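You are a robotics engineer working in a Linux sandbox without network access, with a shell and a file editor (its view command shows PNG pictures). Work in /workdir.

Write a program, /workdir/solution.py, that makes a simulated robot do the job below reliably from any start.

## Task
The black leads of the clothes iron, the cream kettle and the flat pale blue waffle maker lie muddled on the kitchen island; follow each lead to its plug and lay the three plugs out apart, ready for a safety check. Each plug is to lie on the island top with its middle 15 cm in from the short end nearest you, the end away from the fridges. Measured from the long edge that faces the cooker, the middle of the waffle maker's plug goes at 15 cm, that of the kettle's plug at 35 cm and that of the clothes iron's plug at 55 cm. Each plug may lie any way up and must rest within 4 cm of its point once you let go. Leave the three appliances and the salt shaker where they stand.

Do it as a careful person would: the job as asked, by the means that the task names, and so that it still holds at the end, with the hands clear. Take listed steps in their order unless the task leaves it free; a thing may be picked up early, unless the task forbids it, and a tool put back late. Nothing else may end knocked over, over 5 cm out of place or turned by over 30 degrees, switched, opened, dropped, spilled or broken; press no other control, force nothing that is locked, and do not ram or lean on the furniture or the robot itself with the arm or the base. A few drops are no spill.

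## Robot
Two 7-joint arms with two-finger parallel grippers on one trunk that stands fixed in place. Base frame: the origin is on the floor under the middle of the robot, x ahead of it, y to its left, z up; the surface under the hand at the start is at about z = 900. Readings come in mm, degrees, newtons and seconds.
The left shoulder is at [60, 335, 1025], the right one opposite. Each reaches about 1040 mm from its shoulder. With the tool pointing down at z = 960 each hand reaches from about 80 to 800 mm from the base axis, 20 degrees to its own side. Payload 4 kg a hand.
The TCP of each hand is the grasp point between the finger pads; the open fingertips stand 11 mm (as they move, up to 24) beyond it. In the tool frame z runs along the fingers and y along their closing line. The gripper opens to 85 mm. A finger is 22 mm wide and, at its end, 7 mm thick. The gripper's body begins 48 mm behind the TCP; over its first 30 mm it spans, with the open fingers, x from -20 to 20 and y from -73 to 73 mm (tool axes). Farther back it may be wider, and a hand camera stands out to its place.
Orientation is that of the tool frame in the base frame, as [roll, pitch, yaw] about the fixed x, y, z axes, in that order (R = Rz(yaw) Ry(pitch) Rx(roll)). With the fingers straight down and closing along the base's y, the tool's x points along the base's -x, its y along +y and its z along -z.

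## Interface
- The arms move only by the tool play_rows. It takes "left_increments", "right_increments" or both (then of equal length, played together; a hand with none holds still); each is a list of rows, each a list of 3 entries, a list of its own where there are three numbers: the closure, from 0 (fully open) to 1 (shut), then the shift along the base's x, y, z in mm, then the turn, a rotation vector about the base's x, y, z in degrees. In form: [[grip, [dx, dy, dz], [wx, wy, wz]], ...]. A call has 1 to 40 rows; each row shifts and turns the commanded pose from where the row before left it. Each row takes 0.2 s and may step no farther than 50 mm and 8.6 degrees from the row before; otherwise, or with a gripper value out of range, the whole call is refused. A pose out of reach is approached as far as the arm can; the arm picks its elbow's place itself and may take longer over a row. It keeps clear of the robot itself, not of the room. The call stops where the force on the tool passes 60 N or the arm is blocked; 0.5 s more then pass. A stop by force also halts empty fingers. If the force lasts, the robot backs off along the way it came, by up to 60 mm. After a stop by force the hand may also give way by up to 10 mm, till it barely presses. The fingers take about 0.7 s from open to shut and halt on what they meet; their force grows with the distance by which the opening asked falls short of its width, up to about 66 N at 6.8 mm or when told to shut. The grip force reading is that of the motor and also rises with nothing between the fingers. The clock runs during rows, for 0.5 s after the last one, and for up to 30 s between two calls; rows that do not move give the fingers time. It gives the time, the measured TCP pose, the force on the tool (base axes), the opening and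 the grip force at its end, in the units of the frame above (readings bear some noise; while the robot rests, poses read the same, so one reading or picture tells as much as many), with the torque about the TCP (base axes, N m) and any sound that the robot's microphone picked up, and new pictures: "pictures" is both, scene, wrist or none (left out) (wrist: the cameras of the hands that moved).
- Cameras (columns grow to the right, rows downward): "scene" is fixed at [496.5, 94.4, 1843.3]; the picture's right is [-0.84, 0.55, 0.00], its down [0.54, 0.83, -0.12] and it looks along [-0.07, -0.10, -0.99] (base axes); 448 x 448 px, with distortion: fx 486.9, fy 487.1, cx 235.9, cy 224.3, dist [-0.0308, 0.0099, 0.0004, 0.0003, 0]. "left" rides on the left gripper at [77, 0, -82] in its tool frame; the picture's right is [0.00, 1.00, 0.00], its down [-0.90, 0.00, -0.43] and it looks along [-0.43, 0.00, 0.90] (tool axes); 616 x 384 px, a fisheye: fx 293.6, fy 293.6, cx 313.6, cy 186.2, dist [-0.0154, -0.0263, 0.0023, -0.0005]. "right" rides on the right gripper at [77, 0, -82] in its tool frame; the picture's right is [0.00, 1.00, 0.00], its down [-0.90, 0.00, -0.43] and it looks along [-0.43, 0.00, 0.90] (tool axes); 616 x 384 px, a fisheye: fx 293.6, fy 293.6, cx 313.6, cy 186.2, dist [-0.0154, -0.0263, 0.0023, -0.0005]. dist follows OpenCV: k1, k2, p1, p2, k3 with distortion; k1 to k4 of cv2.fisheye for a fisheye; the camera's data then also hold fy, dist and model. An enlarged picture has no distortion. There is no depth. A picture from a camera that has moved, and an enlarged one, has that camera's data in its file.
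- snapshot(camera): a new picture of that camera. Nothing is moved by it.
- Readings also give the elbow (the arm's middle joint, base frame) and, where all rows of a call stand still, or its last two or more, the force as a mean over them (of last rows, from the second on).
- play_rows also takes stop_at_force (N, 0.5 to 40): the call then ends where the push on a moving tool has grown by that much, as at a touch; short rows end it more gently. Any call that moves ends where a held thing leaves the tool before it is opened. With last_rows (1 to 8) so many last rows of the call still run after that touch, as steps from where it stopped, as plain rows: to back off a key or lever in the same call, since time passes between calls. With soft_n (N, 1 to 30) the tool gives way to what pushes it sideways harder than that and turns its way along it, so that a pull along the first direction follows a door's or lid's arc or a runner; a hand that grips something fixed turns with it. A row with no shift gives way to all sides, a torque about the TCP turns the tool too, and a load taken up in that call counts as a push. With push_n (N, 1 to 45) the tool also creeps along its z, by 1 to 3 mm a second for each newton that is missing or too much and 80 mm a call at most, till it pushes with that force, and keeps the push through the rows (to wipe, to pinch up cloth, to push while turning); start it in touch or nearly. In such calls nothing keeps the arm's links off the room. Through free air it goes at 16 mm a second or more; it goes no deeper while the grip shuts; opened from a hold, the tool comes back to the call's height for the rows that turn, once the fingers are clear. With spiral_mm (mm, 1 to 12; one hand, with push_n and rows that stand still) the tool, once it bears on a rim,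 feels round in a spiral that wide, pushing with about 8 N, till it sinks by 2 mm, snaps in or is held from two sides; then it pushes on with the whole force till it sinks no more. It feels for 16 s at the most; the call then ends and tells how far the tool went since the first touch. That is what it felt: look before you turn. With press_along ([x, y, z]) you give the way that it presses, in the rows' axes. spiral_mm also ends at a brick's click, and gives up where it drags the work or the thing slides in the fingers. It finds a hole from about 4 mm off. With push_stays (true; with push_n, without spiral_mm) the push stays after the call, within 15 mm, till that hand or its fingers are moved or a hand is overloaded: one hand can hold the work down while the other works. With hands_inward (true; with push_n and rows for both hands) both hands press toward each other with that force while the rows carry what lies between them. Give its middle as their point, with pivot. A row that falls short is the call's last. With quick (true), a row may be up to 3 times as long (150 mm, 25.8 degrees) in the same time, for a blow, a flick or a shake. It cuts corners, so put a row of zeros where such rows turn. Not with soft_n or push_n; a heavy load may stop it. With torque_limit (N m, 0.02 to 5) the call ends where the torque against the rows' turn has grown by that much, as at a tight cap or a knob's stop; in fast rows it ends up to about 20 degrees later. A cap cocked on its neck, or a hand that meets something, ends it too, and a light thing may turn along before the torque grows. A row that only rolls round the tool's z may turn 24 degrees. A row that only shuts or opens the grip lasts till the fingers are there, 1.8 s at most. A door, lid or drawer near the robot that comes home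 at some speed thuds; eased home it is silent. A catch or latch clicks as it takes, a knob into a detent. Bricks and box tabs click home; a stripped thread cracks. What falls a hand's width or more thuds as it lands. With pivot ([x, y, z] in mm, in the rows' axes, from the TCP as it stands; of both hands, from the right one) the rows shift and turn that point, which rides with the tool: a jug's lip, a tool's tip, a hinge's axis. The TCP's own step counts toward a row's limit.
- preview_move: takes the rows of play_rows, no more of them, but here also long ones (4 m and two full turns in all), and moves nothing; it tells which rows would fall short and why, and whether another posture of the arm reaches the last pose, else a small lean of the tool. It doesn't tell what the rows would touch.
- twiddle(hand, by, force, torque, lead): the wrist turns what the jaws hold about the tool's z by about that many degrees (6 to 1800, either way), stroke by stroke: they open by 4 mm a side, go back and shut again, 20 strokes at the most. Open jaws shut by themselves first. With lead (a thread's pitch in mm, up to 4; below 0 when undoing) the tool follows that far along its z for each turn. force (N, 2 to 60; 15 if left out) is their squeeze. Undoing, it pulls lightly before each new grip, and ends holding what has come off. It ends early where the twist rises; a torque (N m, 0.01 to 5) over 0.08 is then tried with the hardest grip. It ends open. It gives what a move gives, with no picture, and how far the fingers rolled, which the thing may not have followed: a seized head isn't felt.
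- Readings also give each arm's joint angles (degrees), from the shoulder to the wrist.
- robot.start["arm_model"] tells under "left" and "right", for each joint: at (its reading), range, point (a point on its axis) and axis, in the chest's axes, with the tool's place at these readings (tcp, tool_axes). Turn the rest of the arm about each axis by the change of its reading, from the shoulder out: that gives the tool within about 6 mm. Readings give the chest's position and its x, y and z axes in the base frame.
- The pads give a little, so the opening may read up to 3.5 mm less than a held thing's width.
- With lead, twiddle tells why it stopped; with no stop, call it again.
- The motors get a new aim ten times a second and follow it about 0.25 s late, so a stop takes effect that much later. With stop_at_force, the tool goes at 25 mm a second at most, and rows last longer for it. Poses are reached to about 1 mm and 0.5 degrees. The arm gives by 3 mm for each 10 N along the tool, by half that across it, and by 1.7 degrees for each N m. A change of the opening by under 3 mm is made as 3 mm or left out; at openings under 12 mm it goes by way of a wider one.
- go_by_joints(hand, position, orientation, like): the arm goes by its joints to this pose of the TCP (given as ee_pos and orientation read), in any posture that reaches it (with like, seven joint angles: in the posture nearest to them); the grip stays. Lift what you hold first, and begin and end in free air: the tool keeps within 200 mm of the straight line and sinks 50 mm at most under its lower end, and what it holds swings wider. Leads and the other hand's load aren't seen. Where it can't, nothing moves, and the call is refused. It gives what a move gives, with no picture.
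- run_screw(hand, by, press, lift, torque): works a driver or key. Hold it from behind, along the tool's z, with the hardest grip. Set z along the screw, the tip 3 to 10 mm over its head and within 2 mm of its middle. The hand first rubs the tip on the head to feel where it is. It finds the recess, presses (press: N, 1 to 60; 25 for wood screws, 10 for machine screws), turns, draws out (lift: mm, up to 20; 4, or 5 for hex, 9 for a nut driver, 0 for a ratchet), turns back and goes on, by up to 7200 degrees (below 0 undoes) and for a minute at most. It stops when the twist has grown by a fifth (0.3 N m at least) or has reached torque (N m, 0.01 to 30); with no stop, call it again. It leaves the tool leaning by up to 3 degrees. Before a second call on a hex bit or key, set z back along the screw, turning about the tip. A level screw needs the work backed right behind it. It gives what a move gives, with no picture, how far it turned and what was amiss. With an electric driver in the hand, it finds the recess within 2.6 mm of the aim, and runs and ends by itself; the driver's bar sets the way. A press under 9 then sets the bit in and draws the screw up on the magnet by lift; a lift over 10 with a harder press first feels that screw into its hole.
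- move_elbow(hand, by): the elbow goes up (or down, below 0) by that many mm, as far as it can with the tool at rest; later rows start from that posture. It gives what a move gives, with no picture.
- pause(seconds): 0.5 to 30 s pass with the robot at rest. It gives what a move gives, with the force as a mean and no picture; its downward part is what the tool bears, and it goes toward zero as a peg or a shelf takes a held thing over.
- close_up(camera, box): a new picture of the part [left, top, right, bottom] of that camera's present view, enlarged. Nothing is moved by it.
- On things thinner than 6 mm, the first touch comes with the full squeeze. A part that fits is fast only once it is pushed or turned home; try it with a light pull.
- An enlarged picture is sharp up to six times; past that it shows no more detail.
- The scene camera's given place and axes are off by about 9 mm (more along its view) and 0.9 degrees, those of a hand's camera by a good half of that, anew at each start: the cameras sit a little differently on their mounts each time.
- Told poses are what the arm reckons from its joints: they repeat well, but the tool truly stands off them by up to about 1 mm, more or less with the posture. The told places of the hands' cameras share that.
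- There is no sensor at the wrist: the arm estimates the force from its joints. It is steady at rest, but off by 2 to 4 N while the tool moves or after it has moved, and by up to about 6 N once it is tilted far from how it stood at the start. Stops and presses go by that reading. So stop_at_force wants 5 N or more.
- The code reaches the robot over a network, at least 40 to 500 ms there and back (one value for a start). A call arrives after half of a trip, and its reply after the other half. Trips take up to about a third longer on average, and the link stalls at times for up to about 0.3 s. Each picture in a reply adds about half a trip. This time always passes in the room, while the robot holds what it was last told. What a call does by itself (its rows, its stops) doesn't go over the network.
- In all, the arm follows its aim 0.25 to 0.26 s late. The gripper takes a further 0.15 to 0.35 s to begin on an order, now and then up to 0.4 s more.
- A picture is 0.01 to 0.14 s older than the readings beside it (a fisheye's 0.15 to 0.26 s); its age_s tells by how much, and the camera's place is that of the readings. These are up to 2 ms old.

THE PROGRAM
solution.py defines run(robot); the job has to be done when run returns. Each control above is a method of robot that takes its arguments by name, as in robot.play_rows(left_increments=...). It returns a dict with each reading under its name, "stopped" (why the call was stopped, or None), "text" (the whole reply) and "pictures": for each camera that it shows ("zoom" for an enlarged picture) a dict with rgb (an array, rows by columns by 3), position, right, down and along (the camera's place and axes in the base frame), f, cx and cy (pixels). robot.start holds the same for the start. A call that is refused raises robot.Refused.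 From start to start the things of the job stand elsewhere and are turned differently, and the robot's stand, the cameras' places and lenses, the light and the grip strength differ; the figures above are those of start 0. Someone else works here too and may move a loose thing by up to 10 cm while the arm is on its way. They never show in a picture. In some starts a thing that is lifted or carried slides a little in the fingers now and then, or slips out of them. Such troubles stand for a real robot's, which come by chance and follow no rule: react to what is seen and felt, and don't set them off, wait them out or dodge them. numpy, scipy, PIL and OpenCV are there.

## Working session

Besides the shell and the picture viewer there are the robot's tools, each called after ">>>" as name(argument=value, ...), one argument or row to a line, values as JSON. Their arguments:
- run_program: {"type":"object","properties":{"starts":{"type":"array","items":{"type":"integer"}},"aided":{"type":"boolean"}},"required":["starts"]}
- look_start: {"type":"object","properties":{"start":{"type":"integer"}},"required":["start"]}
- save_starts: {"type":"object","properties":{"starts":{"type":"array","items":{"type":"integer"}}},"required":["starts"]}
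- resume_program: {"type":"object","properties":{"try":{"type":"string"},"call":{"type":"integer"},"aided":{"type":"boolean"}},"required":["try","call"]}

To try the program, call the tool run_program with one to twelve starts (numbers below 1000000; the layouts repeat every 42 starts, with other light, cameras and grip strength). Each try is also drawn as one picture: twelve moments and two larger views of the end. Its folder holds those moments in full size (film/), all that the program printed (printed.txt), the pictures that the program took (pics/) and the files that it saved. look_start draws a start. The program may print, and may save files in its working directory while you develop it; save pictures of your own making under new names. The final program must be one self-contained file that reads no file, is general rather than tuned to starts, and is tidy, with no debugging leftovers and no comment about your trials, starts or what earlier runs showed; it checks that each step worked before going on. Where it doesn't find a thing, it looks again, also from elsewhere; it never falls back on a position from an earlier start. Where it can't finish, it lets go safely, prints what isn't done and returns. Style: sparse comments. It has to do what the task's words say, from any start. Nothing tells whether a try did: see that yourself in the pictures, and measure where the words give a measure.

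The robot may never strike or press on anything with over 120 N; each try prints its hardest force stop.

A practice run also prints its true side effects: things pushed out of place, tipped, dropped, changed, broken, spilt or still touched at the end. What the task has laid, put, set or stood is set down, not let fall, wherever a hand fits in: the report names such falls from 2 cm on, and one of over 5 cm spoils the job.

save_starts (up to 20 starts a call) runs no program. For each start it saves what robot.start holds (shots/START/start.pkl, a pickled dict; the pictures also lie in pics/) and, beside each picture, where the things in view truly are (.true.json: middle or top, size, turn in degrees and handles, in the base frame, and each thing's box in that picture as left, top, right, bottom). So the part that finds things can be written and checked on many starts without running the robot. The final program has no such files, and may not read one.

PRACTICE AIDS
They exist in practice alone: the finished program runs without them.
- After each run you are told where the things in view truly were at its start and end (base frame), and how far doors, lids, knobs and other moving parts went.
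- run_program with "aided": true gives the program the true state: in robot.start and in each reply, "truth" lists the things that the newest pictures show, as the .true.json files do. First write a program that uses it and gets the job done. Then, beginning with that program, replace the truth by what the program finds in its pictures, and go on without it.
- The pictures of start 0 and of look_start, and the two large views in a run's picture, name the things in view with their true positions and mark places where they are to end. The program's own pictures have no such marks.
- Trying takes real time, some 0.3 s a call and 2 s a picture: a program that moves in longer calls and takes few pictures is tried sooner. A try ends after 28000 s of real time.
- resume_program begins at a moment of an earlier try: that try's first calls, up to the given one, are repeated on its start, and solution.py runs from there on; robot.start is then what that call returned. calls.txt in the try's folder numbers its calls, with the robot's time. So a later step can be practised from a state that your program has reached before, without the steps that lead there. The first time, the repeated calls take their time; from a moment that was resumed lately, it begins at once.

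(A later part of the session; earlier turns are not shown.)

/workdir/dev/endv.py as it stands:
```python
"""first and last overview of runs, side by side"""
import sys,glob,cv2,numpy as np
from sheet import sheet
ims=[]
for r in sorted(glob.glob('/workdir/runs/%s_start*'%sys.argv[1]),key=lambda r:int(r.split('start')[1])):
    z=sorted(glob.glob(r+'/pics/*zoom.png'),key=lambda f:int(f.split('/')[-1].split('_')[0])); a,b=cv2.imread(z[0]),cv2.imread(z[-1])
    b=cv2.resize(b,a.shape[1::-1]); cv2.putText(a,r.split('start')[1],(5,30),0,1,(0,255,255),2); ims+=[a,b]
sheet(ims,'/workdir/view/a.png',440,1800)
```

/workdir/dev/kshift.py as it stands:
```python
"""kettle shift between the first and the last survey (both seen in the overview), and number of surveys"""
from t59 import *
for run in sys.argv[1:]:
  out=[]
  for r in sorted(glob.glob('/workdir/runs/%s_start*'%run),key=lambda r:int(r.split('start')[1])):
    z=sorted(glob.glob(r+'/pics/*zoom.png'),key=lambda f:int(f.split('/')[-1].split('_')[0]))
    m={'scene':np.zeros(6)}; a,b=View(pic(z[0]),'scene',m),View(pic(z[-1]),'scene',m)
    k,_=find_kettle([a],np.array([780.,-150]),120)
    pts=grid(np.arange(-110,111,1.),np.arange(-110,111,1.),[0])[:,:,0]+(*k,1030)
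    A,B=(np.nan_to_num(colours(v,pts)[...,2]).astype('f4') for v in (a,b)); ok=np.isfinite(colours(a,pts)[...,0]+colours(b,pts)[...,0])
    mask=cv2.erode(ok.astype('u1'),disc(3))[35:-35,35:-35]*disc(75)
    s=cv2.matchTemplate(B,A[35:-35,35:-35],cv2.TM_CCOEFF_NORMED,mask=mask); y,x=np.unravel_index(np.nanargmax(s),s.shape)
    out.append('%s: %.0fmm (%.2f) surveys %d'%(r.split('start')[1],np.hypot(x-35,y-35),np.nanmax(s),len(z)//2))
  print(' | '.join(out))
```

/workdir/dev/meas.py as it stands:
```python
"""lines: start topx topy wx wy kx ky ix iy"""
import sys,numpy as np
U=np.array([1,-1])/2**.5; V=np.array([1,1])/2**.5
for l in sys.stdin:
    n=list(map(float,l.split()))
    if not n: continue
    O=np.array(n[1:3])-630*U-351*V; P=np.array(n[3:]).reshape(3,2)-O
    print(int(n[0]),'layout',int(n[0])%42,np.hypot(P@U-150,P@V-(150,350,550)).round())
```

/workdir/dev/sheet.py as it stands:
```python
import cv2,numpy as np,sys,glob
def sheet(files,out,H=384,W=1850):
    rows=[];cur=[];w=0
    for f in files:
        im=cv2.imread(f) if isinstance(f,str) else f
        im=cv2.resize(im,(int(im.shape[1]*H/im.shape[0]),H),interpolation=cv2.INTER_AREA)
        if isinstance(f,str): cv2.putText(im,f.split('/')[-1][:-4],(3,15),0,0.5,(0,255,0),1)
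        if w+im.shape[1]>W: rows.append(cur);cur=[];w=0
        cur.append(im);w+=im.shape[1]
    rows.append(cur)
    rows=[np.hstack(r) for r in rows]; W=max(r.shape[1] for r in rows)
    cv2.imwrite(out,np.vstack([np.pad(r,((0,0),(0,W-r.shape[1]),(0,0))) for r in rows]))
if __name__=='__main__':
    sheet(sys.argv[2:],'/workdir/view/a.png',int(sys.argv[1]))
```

>>> run_program(
  starts=[120,121,122,123,124,125,126,157],
)

```text
start 120: the program ran to its end; ended at 385 s after 126 calls; force stops 0; side effects: none; picture: runs/034_start120/film.png
truly, at the start (base frame, mm): waffle iron plug middle [558.0, -181.0, 921.0], turned 124.0 degrees; island top top [887.0, -329.0, 900.0], turned -45.0 degrees; kettle base plug middle [596.0, 9.0, 921.0], turned 6.0 degrees; iron plug middle [675.0, 72.0, 921.0], turned 54.0 degrees; kettle base cord middle [588.0, -116.0, 921.0]; waffle iron cord middle [647.0, -137.0, 920.0]; kettle lid middle [730.0, -188.0, 1115.0], turned to -0.0 degrees (shut 0.0, open 82.0); kettle middle [751.0, -169.0, 1014.0], turned 45.0 degrees; waffle iron lid middle [628.0, -402.0, 955.0], turned to -0.0 degrees (shut 0.0, open 100.0)
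truly, at the end (base frame, mm): waffle iron plug middle [416.0, -121.0, 921.0], turned 101.0 degrees; island top top [887.0, -329.0, 900.0], turned -45.0 degrees; kettle base plug middle [541.0, 11.0, 921.0], turned 26.0 degrees; iron plug middle [692.0, 149.0, 921.0], turned 37.0 degrees; waffle iron lid middle [628.0, -402.0, 955.0], turned to -0.0 degrees (shut 0.0, open 100.0); waffle iron middle [635.0, -408.0, 931.0], turned 45.0 degrees; waffle iron dial middle [758.0, -461.0, 931.0], turned to 0.0 degrees (shut 0.0, open 200.0)
truly, parts that move: kettle lid turns from 0 (shut) to 82 (open) degrees: -0 at the start, -0 to -0 on the way, -0 at the end; waffle iron lid turns from 0 (shut) to 100 (open) degrees: -0 at the start, -0 to -0 on the way, -0 at the end; waffle iron dial turns from 0 (shut) to 200 (open) degrees: 0 at the start, 0 to 0 on the way, 0 at the end; kettle switch turns from 0 (shut) to 14 (open) degrees: 0 at the start, 0 to 0 on the way, 0 at the end; iron heat dial turns from 0 (shut) to 270 (open) degrees: 0 at the start, 0 to 0 on the way, 0 at the end; right stool seat slides from 0 (shut) to 140 (open) mm: 135 at the start, 135 to 135 on the way, 135 at the end
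The three plugs lie at their points.

start 121: the program ran to its end; ended at 734 s after 275 calls; force stops 0; side effects: none; picture: runs/034_start121/film.png
truly, at the start (base frame, mm): waffle iron plug middle [571.0, -165.0, 921.0], turned 13.0 degrees; island top top [887.0, -329.0, 900.0], turned -45.0 degrees; kettle base plug middle [652.0, -54.0, 921.0], turned 171.0 degrees; iron plug middle [723.0, 16.0, 921.0], turned 177.0 degrees; waffle iron cord middle [562.0, -253.0, 947.0]; kettle lid middle [730.0, -188.0, 1115.0], turned to -0.0 degrees (shut 0.0, open 82.0); kettle base cord middle [639.0, -53.0, 954.0]; waffle iron lid middle [628.0, -402.0, 955.0], turned to -0.0 degrees (shut 0.0, open 100.0); kettle middle [751.0, -169.0, 1014.0], turned 45.0 degrees; kettle base middle [728.0, -191.0, 911.0], turned 45.0 degrees; waffle iron middle [635.0, -408.0, 931.0], turned 45.0 degrees
truly, at the end (base frame, mm): waffle iron plug middle [402.0, -121.0, 921.0], turned 31.0 degrees; island top top [887.0, -329.0, 900.0], turned -45.0 degrees; kettle base plug middle [547.0, 23.0, 920.0], turned -86.0 degrees; iron plug middle [694.0, 151.0, 921.0], turned -175.0 degrees; waffle iron lid middle [628.0, -402.0, 955.0], turned to -0.0 degrees (shut 0.0, open 100.0); waffle iron middle [635.0, -408.0, 931.0], turned 45.0 degrees; waffle iron cord middle [501.0, -219.0, 937.0]; waffle iron dial middle [758.0, -461.0, 931.0], turned to 0.0 degrees (shut 0.0, open 200.0)
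truly, parts that move: kettle lid turns from 0 (shut) to 82 (open) degrees: -0 at the start, -0 to -0 on the way, -0 at the end; waffle iron lid turns from 0 (shut) to 100 (open) degrees: -0 at the start, -0 to -0 on the way, -0 at the end; waffle iron dial turns from 0 (shut) to 200 (open) degrees: 0 at the start, 0 to 0 on the way, 0 at the end; kettle switch turns from 0 (shut) to 14 (open) degrees: 0 at the start, 0 to 0 on the way, 0 at the end; right stool seat slides from 0 (shut) to 140 (open) mm: 135 at the start, 135 to 135 on the way, 135 at the end; iron heat dial turns from 0 (shut) to 270 (open) degrees: 0 at the start, 0 to 0 on the way, 0 at the end
The three plugs lie at their points.

start 122: the program ran to its end; ended at 453 s after 141 calls; force stops 0; side effects: none; picture: runs/034_start122/film.png
truly, at the start (base frame, mm): waffle iron plug middle [609.0, -223.0, 921.0], turned -137.0 degrees; island top top [958.0, -329.0, 900.0], turned -45.0 degrees; kettle base plug middle [596.0, -50.0, 921.0], turned -2.0 degrees; iron plug middle [736.0, -11.0, 921.0], turned -89.0 degrees; waffle iron cord middle [646.0, -144.0, 925.0]; kettle base cord middle [642.0, -154.0, 912.0]; waffle iron lid middle [699.0, -402.0, 955.0], turned to -0.0 degrees (shut 0.0, open 100.0); kettle lid middle [801.0, -188.0, 1115.0], turned to -0.0 degrees (shut 0.0, open 82.0); iron cord middle [767.0, -51.0, 892.0]; waffle iron middle [705.0, -408.0, 931.0], turned 45.0 degrees
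truly, at the end (base frame, mm): waffle iron plug middle [465.0, -112.0, 921.0], turned 80.0 degrees; island top top [958.0, -329.0, 900.0], turned -45.0 degrees; kettle base plug middle [617.0, 10.0, 921.0], turned -20.0 degrees; iron plug middle [759.0, 151.0, 921.0], turned -86.0 degrees; waffle iron lid middle [699.0, -402.0, 955.0], turned to -0.0 degrees (shut 0.0, open 100.0); waffle iron middle [705.0, -408.0, 931.0], turned 45.0 degrees
truly, parts that move: waffle iron lid turns from 0 (shut) to 100 (open) degrees: -0 at the start, -0 to -0 on the way, -0 at the end; kettle lid turns from 0 (shut) to 82 (open) degrees: -0 at the start, -0 to -0 on the way, -0 at the end; waffle iron dial turns from 0 (shut) to 200 (open) degrees: 0 at the start, 0 to 0 on the way, 0 at the end; kettle switch turns from 0 (shut) to 14 (open) degrees: 0 at the start, 0 to 0 on the way, 0 at the end; right stool seat slides from 0 (shut) to 140 (open) mm: 135 at the start, 135 to 135 on the way, 135 at the end; iron heat dial turns from 0 (shut) to 270 (open) degrees: 0 at the start, 0 to 0 on the way, 0 at the end
The three plugs lie at their points.

start 123: the program ran to its end; ended at 611 s after 210 calls; force stops 0; side effects: none; picture: runs/034_start123/film.png
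truly, at the start (base frame, mm): waffle iron plug middle [538.0, -26.0, 921.0], turned 59.0 degrees; island top top [887.0, -329.0, 900.0], turned -45.0 degrees; kettle base plug middle [610.0, -6.0, 921.0], turned -126.0 degrees; iron plug middle [702.0, 71.0, 921.0], turned 137.0 degrees; kettle base cord middle [567.0, -58.0, 929.0]; kettle lid middle [730.0, -188.0, 1115.0], turned to -0.0 degrees (shut 0.0, open 82.0); waffle iron cord middle [646.0, -113.0, 918.0]; kettle middle [751.0, -169.0, 1014.0], turned 45.0 degrees; waffle iron lid middle [628.0, -402.0, 955.0], turned to -0.0 degrees (shut 0.0, open 100.0); kettle base middle [728.0, -191.0, 911.0], turned 45.0 degrees; waffle iron middle [635.0, -408.0, 931.0], turned 45.0 degrees
truly, at the end (base frame, mm): waffle iron plug middle [412.0, -126.0, 916.0], turned 30.0 degrees; island top top [887.0, -329.0, 900.0], turned -45.0 degrees; kettle base plug middle [551.0, 10.0, 919.0], turned -85.0 degrees; iron plug middle [690.0, 154.0, 921.0], turned 137.0 degrees; waffle iron lid middle [628.0, -402.0, 955.0], turned to -0.0 degrees (shut 0.0, open 100.0); waffle iron middle [635.0, -408.0, 931.0], turned 45.0 degrees; waffle iron dial middle [758.0, -461.0, 931.0], turned to 0.0 degrees (shut 0.0, open 200.0)
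truly, parts that move: kettle lid turns from 0 (shut) to 82 (open) degrees: -0 at the start, -0 to -0 on the way, -0 at the end; waffle iron lid turns from 0 (shut) to 100 (open) degrees: -0 at the start, -0 to -0 on the way, -0 at the end; waffle iron dial turns from 0 (shut) to 200 (open) degrees: 0 at the start, 0 to 0 on the way, 0 at the end; kettle switch turns from 0 (shut) to 14 (open) degrees: 0 at the start, 0 to 0 on the way, 0 at the end; right stool seat slides from 0 (shut) to 140 (open) mm: 135 at the start, 135 to 135 on the way, 135 at the end; iron heat dial turns from 0 (shut) to 270 (open) degrees: 0 at the start, 0 to 0 on the way, 0 at the end
The three plugs lie at their points.

start 124: the program ran to its end; ended at 499 s after 158 calls; force stops 0; side effects: none; picture: runs/034_start124/film.png
truly, at the start (base frame, mm): waffle iron plug middle [605.0, 38.0, 921.0], turned -63.0 degrees; island top top [958.0, -258.0, 900.0], turned -45.0 degrees; kettle base plug middle [670.0, 102.0, 921.0], turned 56.0 degrees; iron plug middle [773.0, 150.0, 921.0], turned -22.0 degrees; waffle iron cord middle [558.0, -107.0, 912.0]; kettle base cord middle [680.0, -9.0, 914.0]; kettle lid middle [801.0, -117.0, 1115.0], turned to -0.0 degrees (shut 0.0, open 82.0)
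truly, at the end (base frame, mm): waffle iron plug middle [498.0, -60.0, 916.0], turned -88.0 degrees; island top top [958.0, -258.0, 900.0], turned -45.0 degrees; kettle base plug middle [622.0, 86.0, 921.0], turned 90.0 degrees; iron plug middle [771.0, 222.0, 919.0], turned -32.0 degrees; waffle iron lid middle [699.0, -331.0, 955.0], turned to -0.0 degrees (shut 0.0, open 100.0); waffle iron middle [705.0, -338.0, 931.0], turned 45.0 degrees; waffle iron cord middle [531.0, -153.0, 922.0]
truly, parts that move: kettle lid turns from 0 (shut) to 82 (open) degrees: -0 at the start, -0 to -0 on the way, -0 at the end; waffle iron lid turns from 0 (shut) to 100 (open) degrees: -0 at the start, -0 to -0 on the way, -0 at the end; waffle iron dial turns from 0 (shut) to 200 (open) degrees: 0 at the start, 0 to 0 on the way, 0 at the end; kettle switch turns from 0 (shut) to 14 (open) degrees: 0 at the start, 0 to 0 on the way, 0 at the end; iron heat dial turns from 0 (shut) to 270 (open) degrees: 0 at the start, 0 to 0 on the way, 0 at the end; right stool seat slides from 0 (shut) to 140 (open) mm: 135 at the start, 135 to 135 on the way, 135 at the end
The three plugs lie at their points.

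start 125: the program ran to its end; ended at 506 s after 163 calls; force stops 0; side effects: none; picture: runs/034_start125/film.png
truly, at the start (base frame, mm): waffle iron plug middle [535.0, -103.0, 921.0], turned 47.0 degrees; island top top [923.0, -293.0, 900.0], turned -45.0 degrees; kettle base plug middle [552.0, -2.0, 921.0], turned 86.0 degrees; iron plug middle [650.0, 85.0, 920.0], turned 110.0 degrees; waffle iron cord middle [646.0, -109.0, 919.0]; kettle base cord middle [661.0, 3.0, 916.0]; kettle lid middle [766.0, -153.0, 1115.0], turned to -0.0 degrees (shut 0.0, open 82.0)
truly, at the end (base frame, mm): waffle iron plug middle [435.0, -92.0, 919.0], turned -21.0 degrees; island top top [923.0, -293.0, 900.0], turned -45.0 degrees; kettle base plug middle [581.0, 52.0, 921.0], turned 47.0 degrees; iron plug middle [731.0, 191.0, 920.0], turned 144.0 degrees; waffle iron lid middle [664.0, -367.0, 955.0], turned to -0.0 degrees (shut 0.0, open 100.0); waffle iron middle [670.0, -373.0, 931.0], turned 45.0 degrees; waffle iron dial middle [793.0, -425.0, 931.0], turned to 0.0 degrees (shut 0.0, open 200.0)
truly, parts that move: kettle lid turns from 0 (shut) to 82 (open) degrees: -0 at the start, -0 to -0 on the way, -0 at the end; waffle iron lid turns from 0 (shut) to 100 (open) degrees: -0 at the start, -0 to -0 on the way, -0 at the end; waffle iron dial turns from 0 (shut) to 200 (open) degrees: 0 at the start, 0 to 0 on the way, 0 at the end; kettle switch turns from 0 (shut) to 14 (open) degrees: 0 at the start, 0 to 0 on the way, 0 at the end; iron heat dial turns from 0 (shut) to 270 (open) degrees: 0 at the start, 0 to 0 on the way, 0 at the end; right stool seat slides from 0 (shut) to 140 (open) mm: 135 at the start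, 135 to 135 on the way, 135 at the end
The three plugs lie at their points.

start 126: the program ran to its end; ended at 1574 s after 552 calls; force stops 0; side effects: none; picture: runs/034_start126/film.png
truly, at the start (base frame, mm): waffle iron plug middle [486.0, -146.0, 922.0], turned 128.0 degrees; island top top [887.0, -329.0, 900.0], turned -45.0 degrees; kettle base plug middle [548.0, -110.0, 921.0], turned -122.0 degrees; iron plug middle [723.0, -23.0, 921.0], turned -48.0 degrees; kettle base cord middle [561.0, -56.0, 916.0]; waffle iron cord middle [599.0, -116.0, 928.0]; kettle lid middle [730.0, -188.0, 1115.0], turned to -0.0 degrees (shut 0.0, open 82.0); iron cord middle [695.0, -82.0, 917.0]; waffle iron lid middle [628.0, -402.0, 955.0], turned to -0.0 degrees (shut 0.0, open 100.0)
truly, at the end (base frame, mm): waffle iron plug middle [398.0, -136.0, 918.0], turned 179.0 degrees; island top top [887.0, -329.0, 900.0], turned -45.0 degrees; kettle base plug middle [547.0, 13.0, 921.0], turned -22.0 degrees; iron plug middle [689.0, 143.0, 921.0], turned -49.0 degrees; waffle iron lid middle [628.0, -402.0, 955.0], turned to -0.0 degrees (shut 0.0, open 100.0); waffle iron middle [635.0, -408.0, 931.0], turned 45.0 degrees; waffle iron dial middle [758.0, -461.0, 931.0], turned to 0.0 degrees (shut 0.0, open 200.0)
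truly, parts that move: kettle lid turns from 0 (shut) to 82 (open) degrees: -0 at the start, -0 to -0 on the way, -0 at the end; waffle iron lid turns from 0 (shut) to 100 (open) degrees: -0 at the start, -0 to -0 on the way, -0 at the end; waffle iron dial turns from 0 (shut) to 200 (open) degrees: 0 at the start, 0 to 0 on the way, 0 at the end; kettle switch turns from 0 (shut) to 14 (open) degrees: 0 at the start, 0 to 0 on the way, 0 at the end; right stool seat slides from 0 (shut) to 140 (open) mm: 135 at the start, 135 to 135 on the way, 135 at the end; iron heat dial turns from 0 (shut) to 270 (open) degrees: 0 at the start, 0 to 0 on the way, 0 at the end
The three plugs lie at their points.

start 157: the program ran to its end; ended at 833 s after 291 calls; force stops 0; side effects: none; picture: runs/034_start157/film.png
truly, at the start (base frame, mm): waffle iron plug middle [567.0, -49.0, 921.0], turned 143.0 degrees; island top top [887.0, -329.0, 900.0], turned -45.0 degrees; kettle base plug middle [643.0, -69.0, 921.0], turned 71.0 degrees; iron plug middle [688.0, 30.0, 921.0], turned -157.0 degrees; waffle iron cord middle [577.0, -129.0, 922.0]; kettle lid middle [730.0, -188.0, 1115.0], turned to -0.0 degrees (shut 0.0, open 82.0); waffle iron lid middle [628.0, -402.0, 955.0], turned to -0.0 degrees (shut 0.0, open 100.0); kettle base cord middle [665.0, -72.0, 948.0]; waffle iron middle [635.0, -408.0, 931.0], turned 45.0 degrees; kettle middle [751.0, -169.0, 1014.0], turned 45.0 degrees; kettle base middle [728.0, -191.0, 911.0], turned 45.0 degrees
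truly, at the end (base frame, mm): waffle iron plug middle [410.0, -133.0, 919.0], turned 172.0 degrees; island top top [887.0, -329.0, 900.0], turned -45.0 degrees; kettle base plug middle [550.0, 25.0, 919.0], turned -144.0 degrees; iron plug middle [687.0, 154.0, 921.0], turned -156.0 degrees; waffle iron lid middle [628.0, -402.0, 955.0], turned to -0.0 degrees (shut 0.0, open 100.0); waffle iron middle [635.0, -408.0, 931.0], turned 45.0 degrees; waffle iron dial middle [758.0, -461.0, 931.0], turned to 0.0 degrees (shut 0.0, open 200.0); waffle iron cord middle [494.0, -183.0, 910.0]
truly, parts that move: kettle lid turns from 0 (shut) to 82 (open) degrees: -0 at the start, -0 to -0 on the way, -0 at the end; waffle iron lid turns from 0 (shut) to 100 (open) degrees: -0 at the start, -0 to -0 on the way, -0 at the end; waffle iron dial turns from 0 (shut) to 200 (open) degrees: 0 at the start, 0 to 0 on the way, 0 at the end; kettle switch turns from 0 (shut) to 14 (open) degrees: 0 at the start, 0 to 0 on the way, 0 at the end; right stool seat slides from 0 (shut) to 140 (open) mm: 135 at the start, 135 to 135 on the way, 135 at the end; iron heat dial turns from 0 (shut) to 270 (open) degrees: 0 at the start, 0 to 0 on the way, 0 at the end
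The three plugs lie at their points.
```

```bash
cd /workdir/dev; export OMP_NUM_THREADS=1 OPENBLAS_NUM_THREADS=1
python meas.py <<'EOF'
120 887 -329 416 -121 541 11 692 149
121 887 -329 402 -121 547 23 694 151
122 958 -329 465 -112 617 10 759 151
123 887 -329 412 -126 551 10 690 154
124 958 -258 498 -60 622 86 771 222
125 923 -293 435 -92 581 52 731 191
126 887 -329 398 -136 547 13 689 143
157 887 -329 410 -133 550 25 687 154
EOF
python kshift.py 034; python endv.py 034
```

```text
120 layout 36 [15.  6.  4.]
121 layout 37 [11. 13.  6.]
122 layout 38 [23.  1.  0.]
123 layout 39 [9. 4. 3.]
124 layout 40 [22.  7. 12.]
125 layout 41 [7. 7. 8.]
126 layout 0 [9. 3. 8.]
157 layout 31 [ 5. 16.  3.]
120: 0mm (1.00) surveys 4 | 121: 0mm (1.00) surveys 7 | 122: 0mm (1.00) surveys 4 | 123: 2mm (1.00) surveys 6 | 124: 0mm (1.00) surveys 5 | 125: 0mm (1.00) surveys 5 | 126: 0mm (1.00) surveys 13 | 157: 0mm (1.00) surveys 8
```

View /workdir/view/a.png

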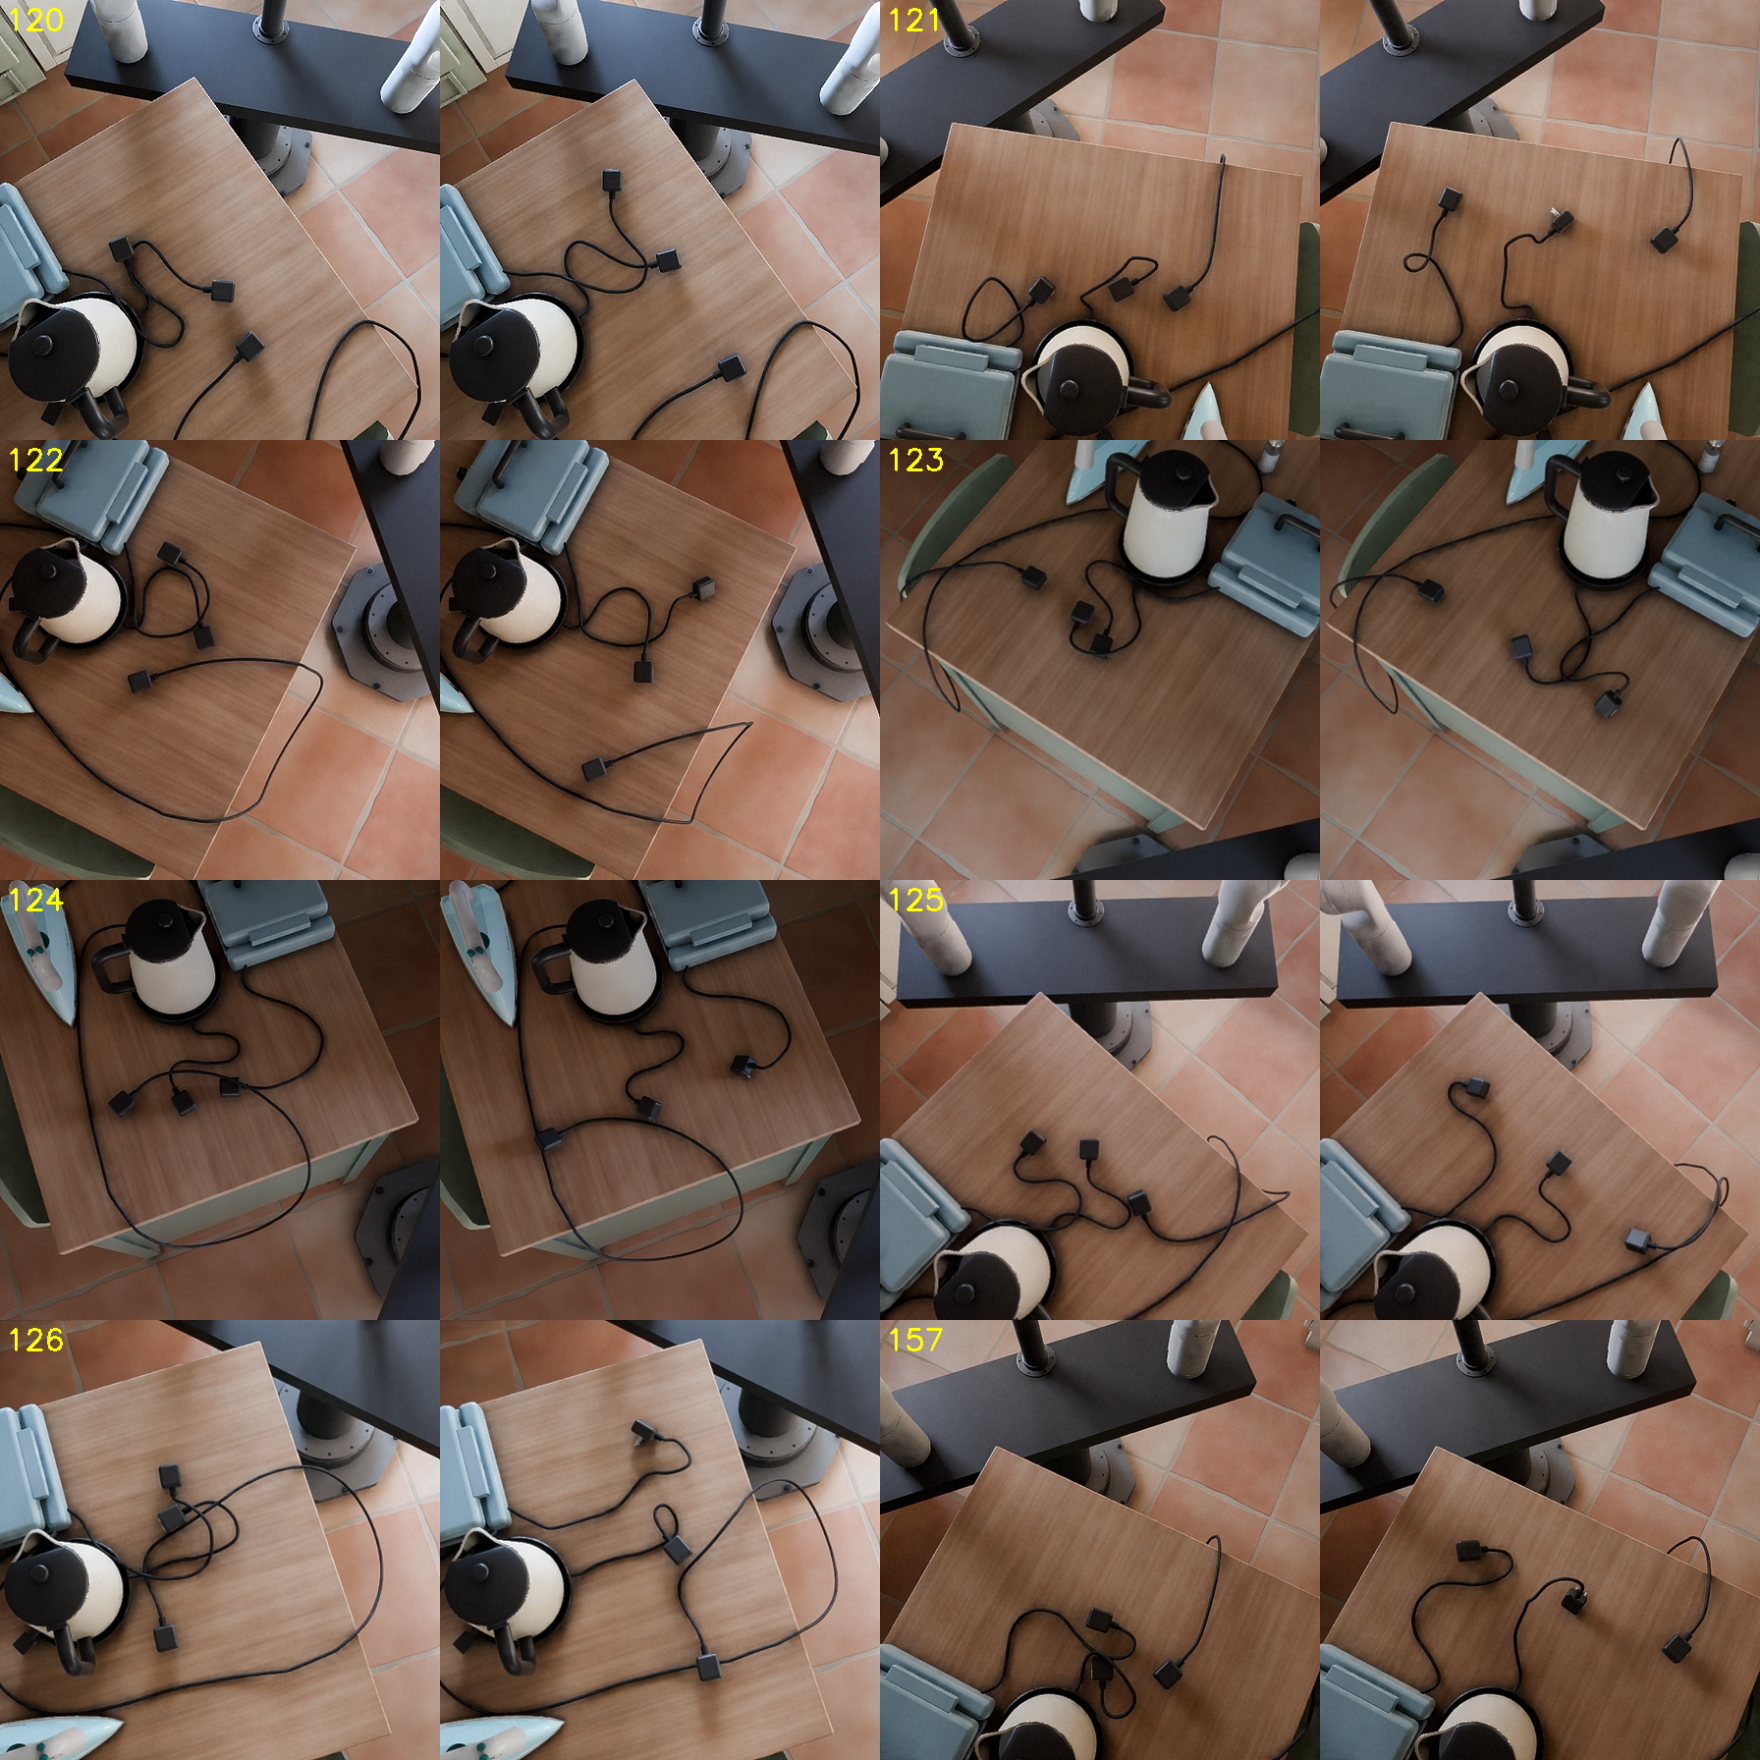

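>>> run_program(
  starts=[127,128,129,130,131,132,133,134],
)

```text
start 127: the program ran to its end; ended at 375 s after 132 calls; force stops 0; side effects: none; picture: runs/035_start127/film.png
truly, at the start (base frame, mm): waffle iron plug middle [523.0, -121.0, 920.0], turned -15.0 degrees; island top top [923.0, -293.0, 900.0], turned -45.0 degrees; kettle base plug middle [595.0, -37.0, 921.0], turned -40.0 degrees; iron plug middle [673.0, 75.0, 921.0], turned 10.0 degrees; waffle iron cord middle [528.0, -165.0, 922.0]; kettle base cord middle [609.0, -123.0, 912.0]; kettle lid middle [766.0, -153.0, 1115.0], turned to -0.0 degrees (shut 0.0, open 82.0); waffle iron lid middle [664.0, -367.0, 955.0], turned to -0.0 degrees (shut 0.0, open 100.0); iron cord middle [722.0, -78.0, 918.0]
truly, at the end (base frame, mm): waffle iron plug middle [423.0, -96.0, 921.0], turned 80.0 degrees; island top top [923.0, -293.0, 900.0], turned -45.0 degrees; kettle base plug middle [585.0, 46.0, 921.0], turned -15.0 degrees; iron plug middle [725.0, 182.0, 920.0], turned 10.0 degrees; waffle iron lid middle [664.0, -367.0, 955.0], turned to -0.0 degrees (shut 0.0, open 100.0); waffle iron middle [670.0, -373.0, 931.0], turned 45.0 degrees; waffle iron dial middle [793.0, -425.0, 931.0], turned to 0.0 degrees (shut 0.0, open 200.0); waffle iron cord middle [531.0, -159.0, 936.0]
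truly, parts that move: kettle lid turns from 0 (shut) to 82 (open) degrees: -0 at the start, -0 to -0 on the way, -0 at the end; waffle iron lid turns from 0 (shut) to 100 (open) degrees: -0 at the start, -0 to -0 on the way, -0 at the end; waffle iron dial turns from 0 (shut) to 200 (open) degrees: 0 at the start, 0 to 0 on the way, 0 at the end; kettle switch turns from 0 (shut) to 14 (open) degrees: 0 at the start, 0 to 0 on the way, 0 at the end; right stool seat slides from 0 (shut) to 140 (open) mm: 135 at the start, 135 to 135 on the way, 135 at the end; iron heat dial turns from 0 (shut) to 270 (open) degrees: 0 at the start, 0 to 0 on the way, 0 at the end
The three plugs lie at their points.

start 128: the program ran to its end; ended at 409 s after 143 calls; force stops 0; side effects: none; picture: runs/035_start128/film.png
truly, at the start (base frame, mm): waffle iron plug middle [570.0, -161.0, 921.0], turned -124.0 degrees; island top top [887.0, -329.0, 900.0], turned -45.0 degrees; kettle base plug middle [663.0, -1.0, 921.0], turned -89.0 degrees; iron plug middle [718.0, 72.0, 921.0], turned 127.0 degrees; kettle base cord middle [581.0, -67.0, 911.0]; waffle iron lid middle [628.0, -402.0, 955.0], turned to -0.0 degrees (shut 0.0, open 100.0); waffle iron cord middle [506.0, -165.0, 919.0]; waffle iron middle [635.0, -408.0, 931.0], turned 45.0 degrees
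truly, at the end (base frame, mm): waffle iron plug middle [398.0, -119.0, 921.0], turned 76.0 degrees; island top top [887.0, -329.0, 900.0], turned -45.0 degrees; kettle base plug middle [548.0, 25.0, 921.0], turned -19.0 degrees; iron plug middle [688.0, 152.0, 921.0], turned 126.0 degrees; waffle iron lid middle [628.0, -402.0, 955.0], turned to -0.0 degrees (shut 0.0, open 100.0); waffle iron middle [635.0, -408.0, 931.0], turned 45.0 degrees; waffle iron dial middle [758.0, -461.0, 931.0], turned to 0.0 degrees (shut 0.0, open 200.0)
truly, parts that move: waffle iron lid turns from 0 (shut) to 100 (open) degrees: -0 at the start, -0 to -0 on the way, -0 at the end; waffle iron dial turns from 0 (shut) to 200 (open) degrees: 0 at the start, 0 to 0 on the way, 0 at the end; kettle lid turns from 0 (shut) to 82 (open) degrees: -0 at the start, -0 to -0 on the way, -0 at the end; kettle switch turns from 0 (shut) to 14 (open) degrees: 0 at the start, 0 to 0 on the way, 0 at the end; right stool seat slides from 0 (shut) to 140 (open) mm: 135 at the start, 135 to 135 on the way, 135 at the end; iron heat dial turns from 0 (shut) to 270 (open) degrees: 0 at the start, 0 to 0 on the way, 0 at the end
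The three plugs lie at their points.

start 129: the program ran to its end; ended at 463 s after 168 calls; force stops 0; side effects: none; picture: runs/035_start129/film.png
truly, at the start (base frame, mm): waffle iron plug middle [560.0, -20.0, 921.0], turned -114.0 degrees; kettle base plug middle [640.0, 13.0, 921.0], turned -51.0 degrees; iron plug middle [763.0, 125.0, 921.0], turned -58.0 degrees; waffle iron cord middle [541.0, -108.0, 910.0]; kettle base cord middle [634.0, -71.0, 912.0]; waffle iron lid middle [699.0, -331.0, 955.0], turned to -0.0 degrees (shut 0.0, open 100.0); kettle lid middle [801.0, -117.0, 1115.0], turned to -0.0 degrees (shut 0.0, open 82.0); waffle iron middle [705.0, -338.0, 931.0], turned 45.0 degrees; kettle middle [821.0, -98.0, 1014.0], turned 45.0 degrees; kettle base middle [799.0, -120.0, 911.0], turned 45.0 degrees
truly, at the end (base frame, mm): waffle iron plug middle [475.0, -62.0, 921.0], turned -70.0 degrees; kettle base plug middle [628.0, 72.0, 921.0], turned -59.0 degrees; iron plug middle [750.0, 213.0, 920.0], turned -42.0 degrees; waffle iron lid middle [699.0, -331.0, 955.0], turned to -0.0 degrees (shut 0.0, open 100.0); waffle iron middle [705.0, -338.0, 931.0], turned 45.0 degrees; waffle iron cord middle [518.0, -167.0, 910.0]
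truly, parts that move: waffle iron lid turns from 0 (shut) to 100 (open) degrees: -0 at the start, -0 to -0 on the way, -0 at the end; kettle lid turns from 0 (shut) to 82 (open) degrees: -0 at the start, -0 to -0 on the way, -0 at the end; kettle switch turns from 0 (shut) to 14 (open) degrees: 0 at the start, 0 to 0 on the way, 0 at the end; right stool seat slides from 0 (shut) to 140 (open) mm: 135 at the start, 135 to 135 on the way, 135 at the end; iron heat dial turns from 0 (shut) to 270 (open) degrees: 0 at the start, 0 to 0 on the way, 0 at the end; waffle iron dial turns from 0 (shut) to 200 (open) degrees: 0 at the start, 0 to 0 on the way, 0 at the end
The three plugs lie at their points.

start 130: the program ran to its end; ended at 480 s after 175 calls; force stops 0; side effects: none; picture: runs/035_start130/film.png
truly, at the start (base frame, mm): waffle iron plug middle [616.0, -110.0, 921.0], turned -165.0 degrees; island top top [923.0, -293.0, 900.0], turned -45.0 degrees; kettle base plug middle [656.0, 33.0, 921.0], turned 121.0 degrees; iron plug middle [769.0, 59.0, 921.0], turned -19.0 degrees; kettle lid middle [766.0, -153.0, 1115.0], turned to -0.0 degrees (shut 0.0, open 82.0); waffle iron cord middle [669.0, -77.0, 923.0]; waffle iron lid middle [664.0, -367.0, 955.0], turned to -0.0 degrees (shut 0.0, open 100.0); kettle middle [786.0, -133.0, 1014.0], turned 45.0 degrees; waffle iron middle [670.0, -373.0, 931.0], turned 45.0 degrees; iron cord middle [758.0, -197.0, 921.0]; kettle base middle [764.0, -156.0, 911.0], turned 45.0 degrees; kettle base cord middle [716.0, 6.0, 912.0]
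truly, at the end (base frame, mm): waffle iron plug middle [452.0, -83.0, 921.0], turned 108.0 degrees; kettle base plug middle [592.0, 61.0, 923.0], turned 100.0 degrees; iron plug middle [732.0, 192.0, 921.0], turned -9.0 degrees; waffle iron lid middle [664.0, -367.0, 955.0], turned to -0.0 degrees (shut 0.0, open 100.0); waffle iron middle [670.0, -373.0, 931.0], turned 45.0 degrees; waffle iron dial middle [793.0, -425.0, 931.0], turned to 0.0 degrees (shut 0.0, open 200.0)
truly, parts that move: kettle lid turns from 0 (shut) to 82 (open) degrees: -0 at the start, -0 to -0 on the way, -0 at the end; waffle iron lid turns from 0 (shut) to 100 (open) degrees: -0 at the start, -0 to -0 on the way, -0 at the end; waffle iron dial turns from 0 (shut) to 200 (open) degrees: 0 at the start, 0 to 0 on the way, 0 at the end; kettle switch turns from 0 (shut) to 14 (open) degrees: 0 at the start, 0 to 0 on the way, 0 at the end; right stool seat slides from 0 (shut) to 140 (open) mm: 135 at the start, 135 to 135 on the way, 135 at the end; iron heat dial turns from 0 (shut) to 270 (open) degrees: 0 at the start, 0 to 0 on the way, 0 at the end
The three plugs lie at their points.

start 131: the program ran to its end; ended at 441 s after 156 calls; force stops 0; side effects: none; picture: runs/035_start131/film.png
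truly, at the start (base frame, mm): waffle iron plug middle [642.0, -139.0, 921.0], turned 62.0 degrees; island top top [958.0, -258.0, 900.0], turned -45.0 degrees; kettle base plug middle [625.0, -29.0, 921.0], turned -75.0 degrees; iron plug middle [718.0, 58.0, 921.0], turned -105.0 degrees; kettle base cord middle [627.0, -79.0, 911.0]; waffle iron cord middle [664.0, -170.0, 975.0]
truly, at the end (base frame, mm): waffle iron plug middle [473.0, -61.0, 919.0], turned 43.0 degrees; island top top [958.0, -258.0, 900.0], turned -45.0 degrees; kettle base plug middle [636.0, 94.0, 924.0], turned -45.0 degrees; iron plug middle [761.0, 221.0, 921.0], turned -101.0 degrees; waffle iron lid middle [699.0, -331.0, 955.0], turned to -0.0 degrees (shut 0.0, open 100.0); waffle iron middle [705.0, -338.0, 931.0], turned 45.0 degrees
truly, parts that move: waffle iron lid turns from 0 (shut) to 100 (open) degrees: -0 at the start, -0 to -0 on the way, -0 at the end; kettle lid turns from 0 (shut) to 82 (open) degrees: -0 at the start, -0 to -0 on the way, -0 at the end; waffle iron dial turns from 0 (shut) to 200 (open) degrees: 0 at the start, 0 to 0 on the way, 0 at the end; kettle switch turns from 0 (shut) to 14 (open) degrees: 0 at the start, 0 to 0 on the way, 0 at the end; right stool seat slides from 0 (shut) to 140 (open) mm: 135 at the start, 135 to 135 on the way, 135 at the end; iron heat dial turns from 0 (shut) to 270 (open) degrees: 0 at the start, 0 to 0 on the way, 0 at the end
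The three plugs lie at their points.

start 132: the program ran to its end; ended at 427 s after 132 calls; force stops 0; side effects: none; picture: runs/035_start132/film.png
truly, at the start (base frame, mm): waffle iron plug middle [554.0, -110.0, 921.0], turned -170.0 degrees; island top top [887.0, -329.0, 900.0], turned -45.0 degrees; kettle base plug middle [727.0, -11.0, 921.0], turned 147.0 degrees; iron plug middle [740.0, 76.0, 921.0], turned 133.0 degrees; waffle iron cord middle [614.0, -96.0, 916.0]; kettle lid middle [730.0, -188.0, 1115.0], turned to -0.0 degrees (shut 0.0, open 82.0); waffle iron lid middle [628.0, -402.0, 955.0], turned to -0.0 degrees (shut 0.0, open 100.0); kettle middle [751.0, -169.0, 1014.0], turned 45.0 degrees; kettle base cord middle [673.0, -12.0, 920.0]; kettle base middle [728.0, -191.0, 911.0], turned 45.0 degrees; waffle iron middle [635.0, -408.0, 931.0], turned 45.0 degrees; kettle switch middle [836.0, -220.0, 938.0], turned to 0.0 degrees (shut 0.0, open 14.0)
truly, at the end (base frame, mm): waffle iron plug middle [405.0, -131.0, 921.0], turned 136.0 degrees; island top top [887.0, -329.0, 900.0], turned -45.0 degrees; kettle base plug middle [536.0, -2.0, 921.0], turned -80.0 degrees; iron plug middle [693.0, 165.0, 921.0], turned 133.0 degrees; waffle iron lid middle [628.0, -402.0, 955.0], turned to -0.0 degrees (shut 0.0, open 100.0); waffle iron middle [635.0, -408.0, 931.0], turned 45.0 degrees; waffle iron dial middle [758.0, -461.0, 931.0], turned to 0.0 degrees (shut 0.0, open 200.0)
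truly, parts that move: kettle lid turns from 0 (shut) to 82 (open) degrees: -0 at the start, -0 to -0 on the way, -0 at the end; waffle iron lid turns from 0 (shut) to 100 (open) degrees: -0 at the start, -0 to -0 on the way, -0 at the end; kettle switch turns from 0 (shut) to 14 (open) degrees: 0 at the start, 0 to 0 on the way, 0 at the end; waffle iron dial turns from 0 (shut) to 200 (open) degrees: 0 at the start, 0 to 0 on the way, 0 at the end; right stool seat slides from 0 (shut) to 140 (open) mm: 135 at the start, 135 to 135 on the way, 135 at the end; iron heat dial turns from 0 (shut) to 270 (open) degrees: 0 at the start, 0 to 0 on the way, 0 at the end
The three plugs lie at their points.

start 133: the program ran to its end; ended at 571 s after 184 calls; force stops 0; side effects: none; picture: runs/035_start133/film.png
truly, at the start (base frame, mm): waffle iron plug middle [514.0, -81.0, 921.0], turned -46.0 degrees; kettle base plug middle [558.0, 2.0, 921.0], turned 161.0 degrees; iron plug middle [726.0, -12.0, 921.0], turned 51.0 degrees; kettle base cord middle [644.0, 24.0, 911.0]; waffle iron cord middle [511.0, -212.0, 912.0]; kettle lid middle [766.0, -153.0, 1115.0], turned to -0.0 degrees (shut 0.0, open 82.0); waffle iron lid middle [664.0, -367.0, 955.0], turned to -0.0 degrees (shut 0.0, open 100.0); iron cord middle [778.0, -82.0, 927.0]
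truly, at the end (base frame, mm): waffle iron plug middle [442.0, -98.0, 921.0], turned -17.0 degrees; island top top [923.0, -293.0, 900.0], turned -45.0 degrees; kettle base plug middle [585.0, 47.0, 921.0], turned 138.0 degrees; iron plug middle [716.0, 173.0, 921.0], turned 59.0 degrees; waffle iron lid middle [664.0, -367.0, 955.0], turned to -0.0 degrees (shut 0.0, open 100.0); waffle iron middle [670.0, -373.0, 931.0], turned 45.0 degrees; waffle iron cord middle [505.0, -236.0, 912.0]; waffle iron dial middle [793.0, -425.0, 931.0], turned to 0.0 degrees (shut 0.0, open 200.0)
truly, parts that move: kettle lid turns from 0 (shut) to 82 (open) degrees: -0 at the start, -0 to -0 on the way, -0 at the end; waffle iron lid turns from 0 (shut) to 100 (open) degrees: -0 at the start, -0 to -0 on the way, -0 at the end; waffle iron dial turns from 0 (shut) to 200 (open) degrees: 0 at the start, 0 to 0 on the way, 0 at the end; kettle switch turns from 0 (shut) to 14 (open) degrees: 0 at the start, 0 to 0 on the way, 0 at the end; right stool seat slides from 0 (shut) to 140 (open) mm: 135 at the start, 135 to 135 on the way, 135 at the end; iron heat dial turns from 0 (shut) to 270 (open) degrees: 0 at the start, 0 to 0 on the way, 0 at the end
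The three plugs lie at their points.

start 134: the program ran to its end; ended at 427 s after 142 calls; force stops 0; side effects: none; picture: runs/035_start134/film.png
truly, at the start (base frame, mm): waffle iron plug middle [579.0, -145.0, 921.0], turned 152.0 degrees; island top top [958.0, -329.0, 900.0], turned -45.0 degrees; kettle base plug middle [691.0, -98.0, 921.0], turned -146.0 degrees; iron plug middle [714.0, 17.0, 921.0], turned -175.0 degrees; kettle base cord middle [704.0, -42.0, 921.0]; waffle iron cord middle [686.0, -112.0, 924.0]
truly, at the end (base frame, mm): waffle iron plug middle [474.0, -128.0, 921.0], turned 112.0 degrees; island top top [958.0, -329.0, 900.0], turned -45.0 degrees; kettle base plug middle [620.0, 13.0, 921.0], turned 102.0 degrees; iron plug middle [761.0, 153.0, 921.0], turned -146.0 degrees; waffle iron lid middle [699.0, -402.0, 955.0], turned to -0.0 degrees (shut 0.0, open 100.0); waffle iron middle [705.0, -408.0, 931.0], turned 45.0 degrees
truly, parts that move: waffle iron lid turns from 0 (shut) to 100 (open) degrees: -0 at the start, -0 to -0 on the way, -0 at the end; kettle lid turns from 0 (shut) to 82 (open) degrees: -0 at the start, -0 to -0 on the way, -0 at the end; kettle switch turns from 0 (shut) to 14 (open) degrees: 0 at the start, 0 to 0 on the way, 0 at the end; iron heat dial turns from 0 (shut) to 270 (open) degrees: 0 at the start, 0 to 0 on the way, 0 at the end; right stool seat slides from 0 (shut) to 140 (open) mm: 135 at the start, 135 to 135 on the way, 135 at the end
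The three plugs lie at their points.
```

```bash
cd /workdir/dev; export OMP_NUM_THREADS=1 OPENBLAS_NUM_THREADS=1
python meas.py <<'EOF'
127 923 -293 423 -96 585 46 725 182
128 887 -329 398 -119 548 25 688 152
129 958 -258 475 -62 628 72 750 213
130 923 -293 452 -83 592 61 732 192
131 958 -258 473 -61 636 94 761 221
132 887 -329 405 -131 536 -2 693 165
133 923 -293 442 -98 585 47 716 173
134 958 -329 474 -128 620 13 761 153
EOF
python kshift.py 035; python endv.py 035
```

```text
127 layout 1 [18.  2.  5.]
128 layout 2 [15. 15.  1.]
129 layout 3 [ 2. 13. 13.]
130 layout 4 [17. 18.  9.]
131 layout 5 [ 3. 22.  2.]
132 layout 6 [ 1. 16. 15.]
133 layout 7 [ 2.  2. 16.]
134 layout 8 [4. 4. 3.]
127: 0mm (1.00) surveys 4 | 128: 0mm (1.00) surveys 4 | 129: 0mm (1.00) surveys 5 | 130: 0mm (1.00) surveys 5 | 131: 0mm (1.00) surveys 4 | 132: 0mm (1.00) surveys 4 | 133: 0mm (0.96) surveys 6 | 134: 0mm (1.00) surveys 4
```

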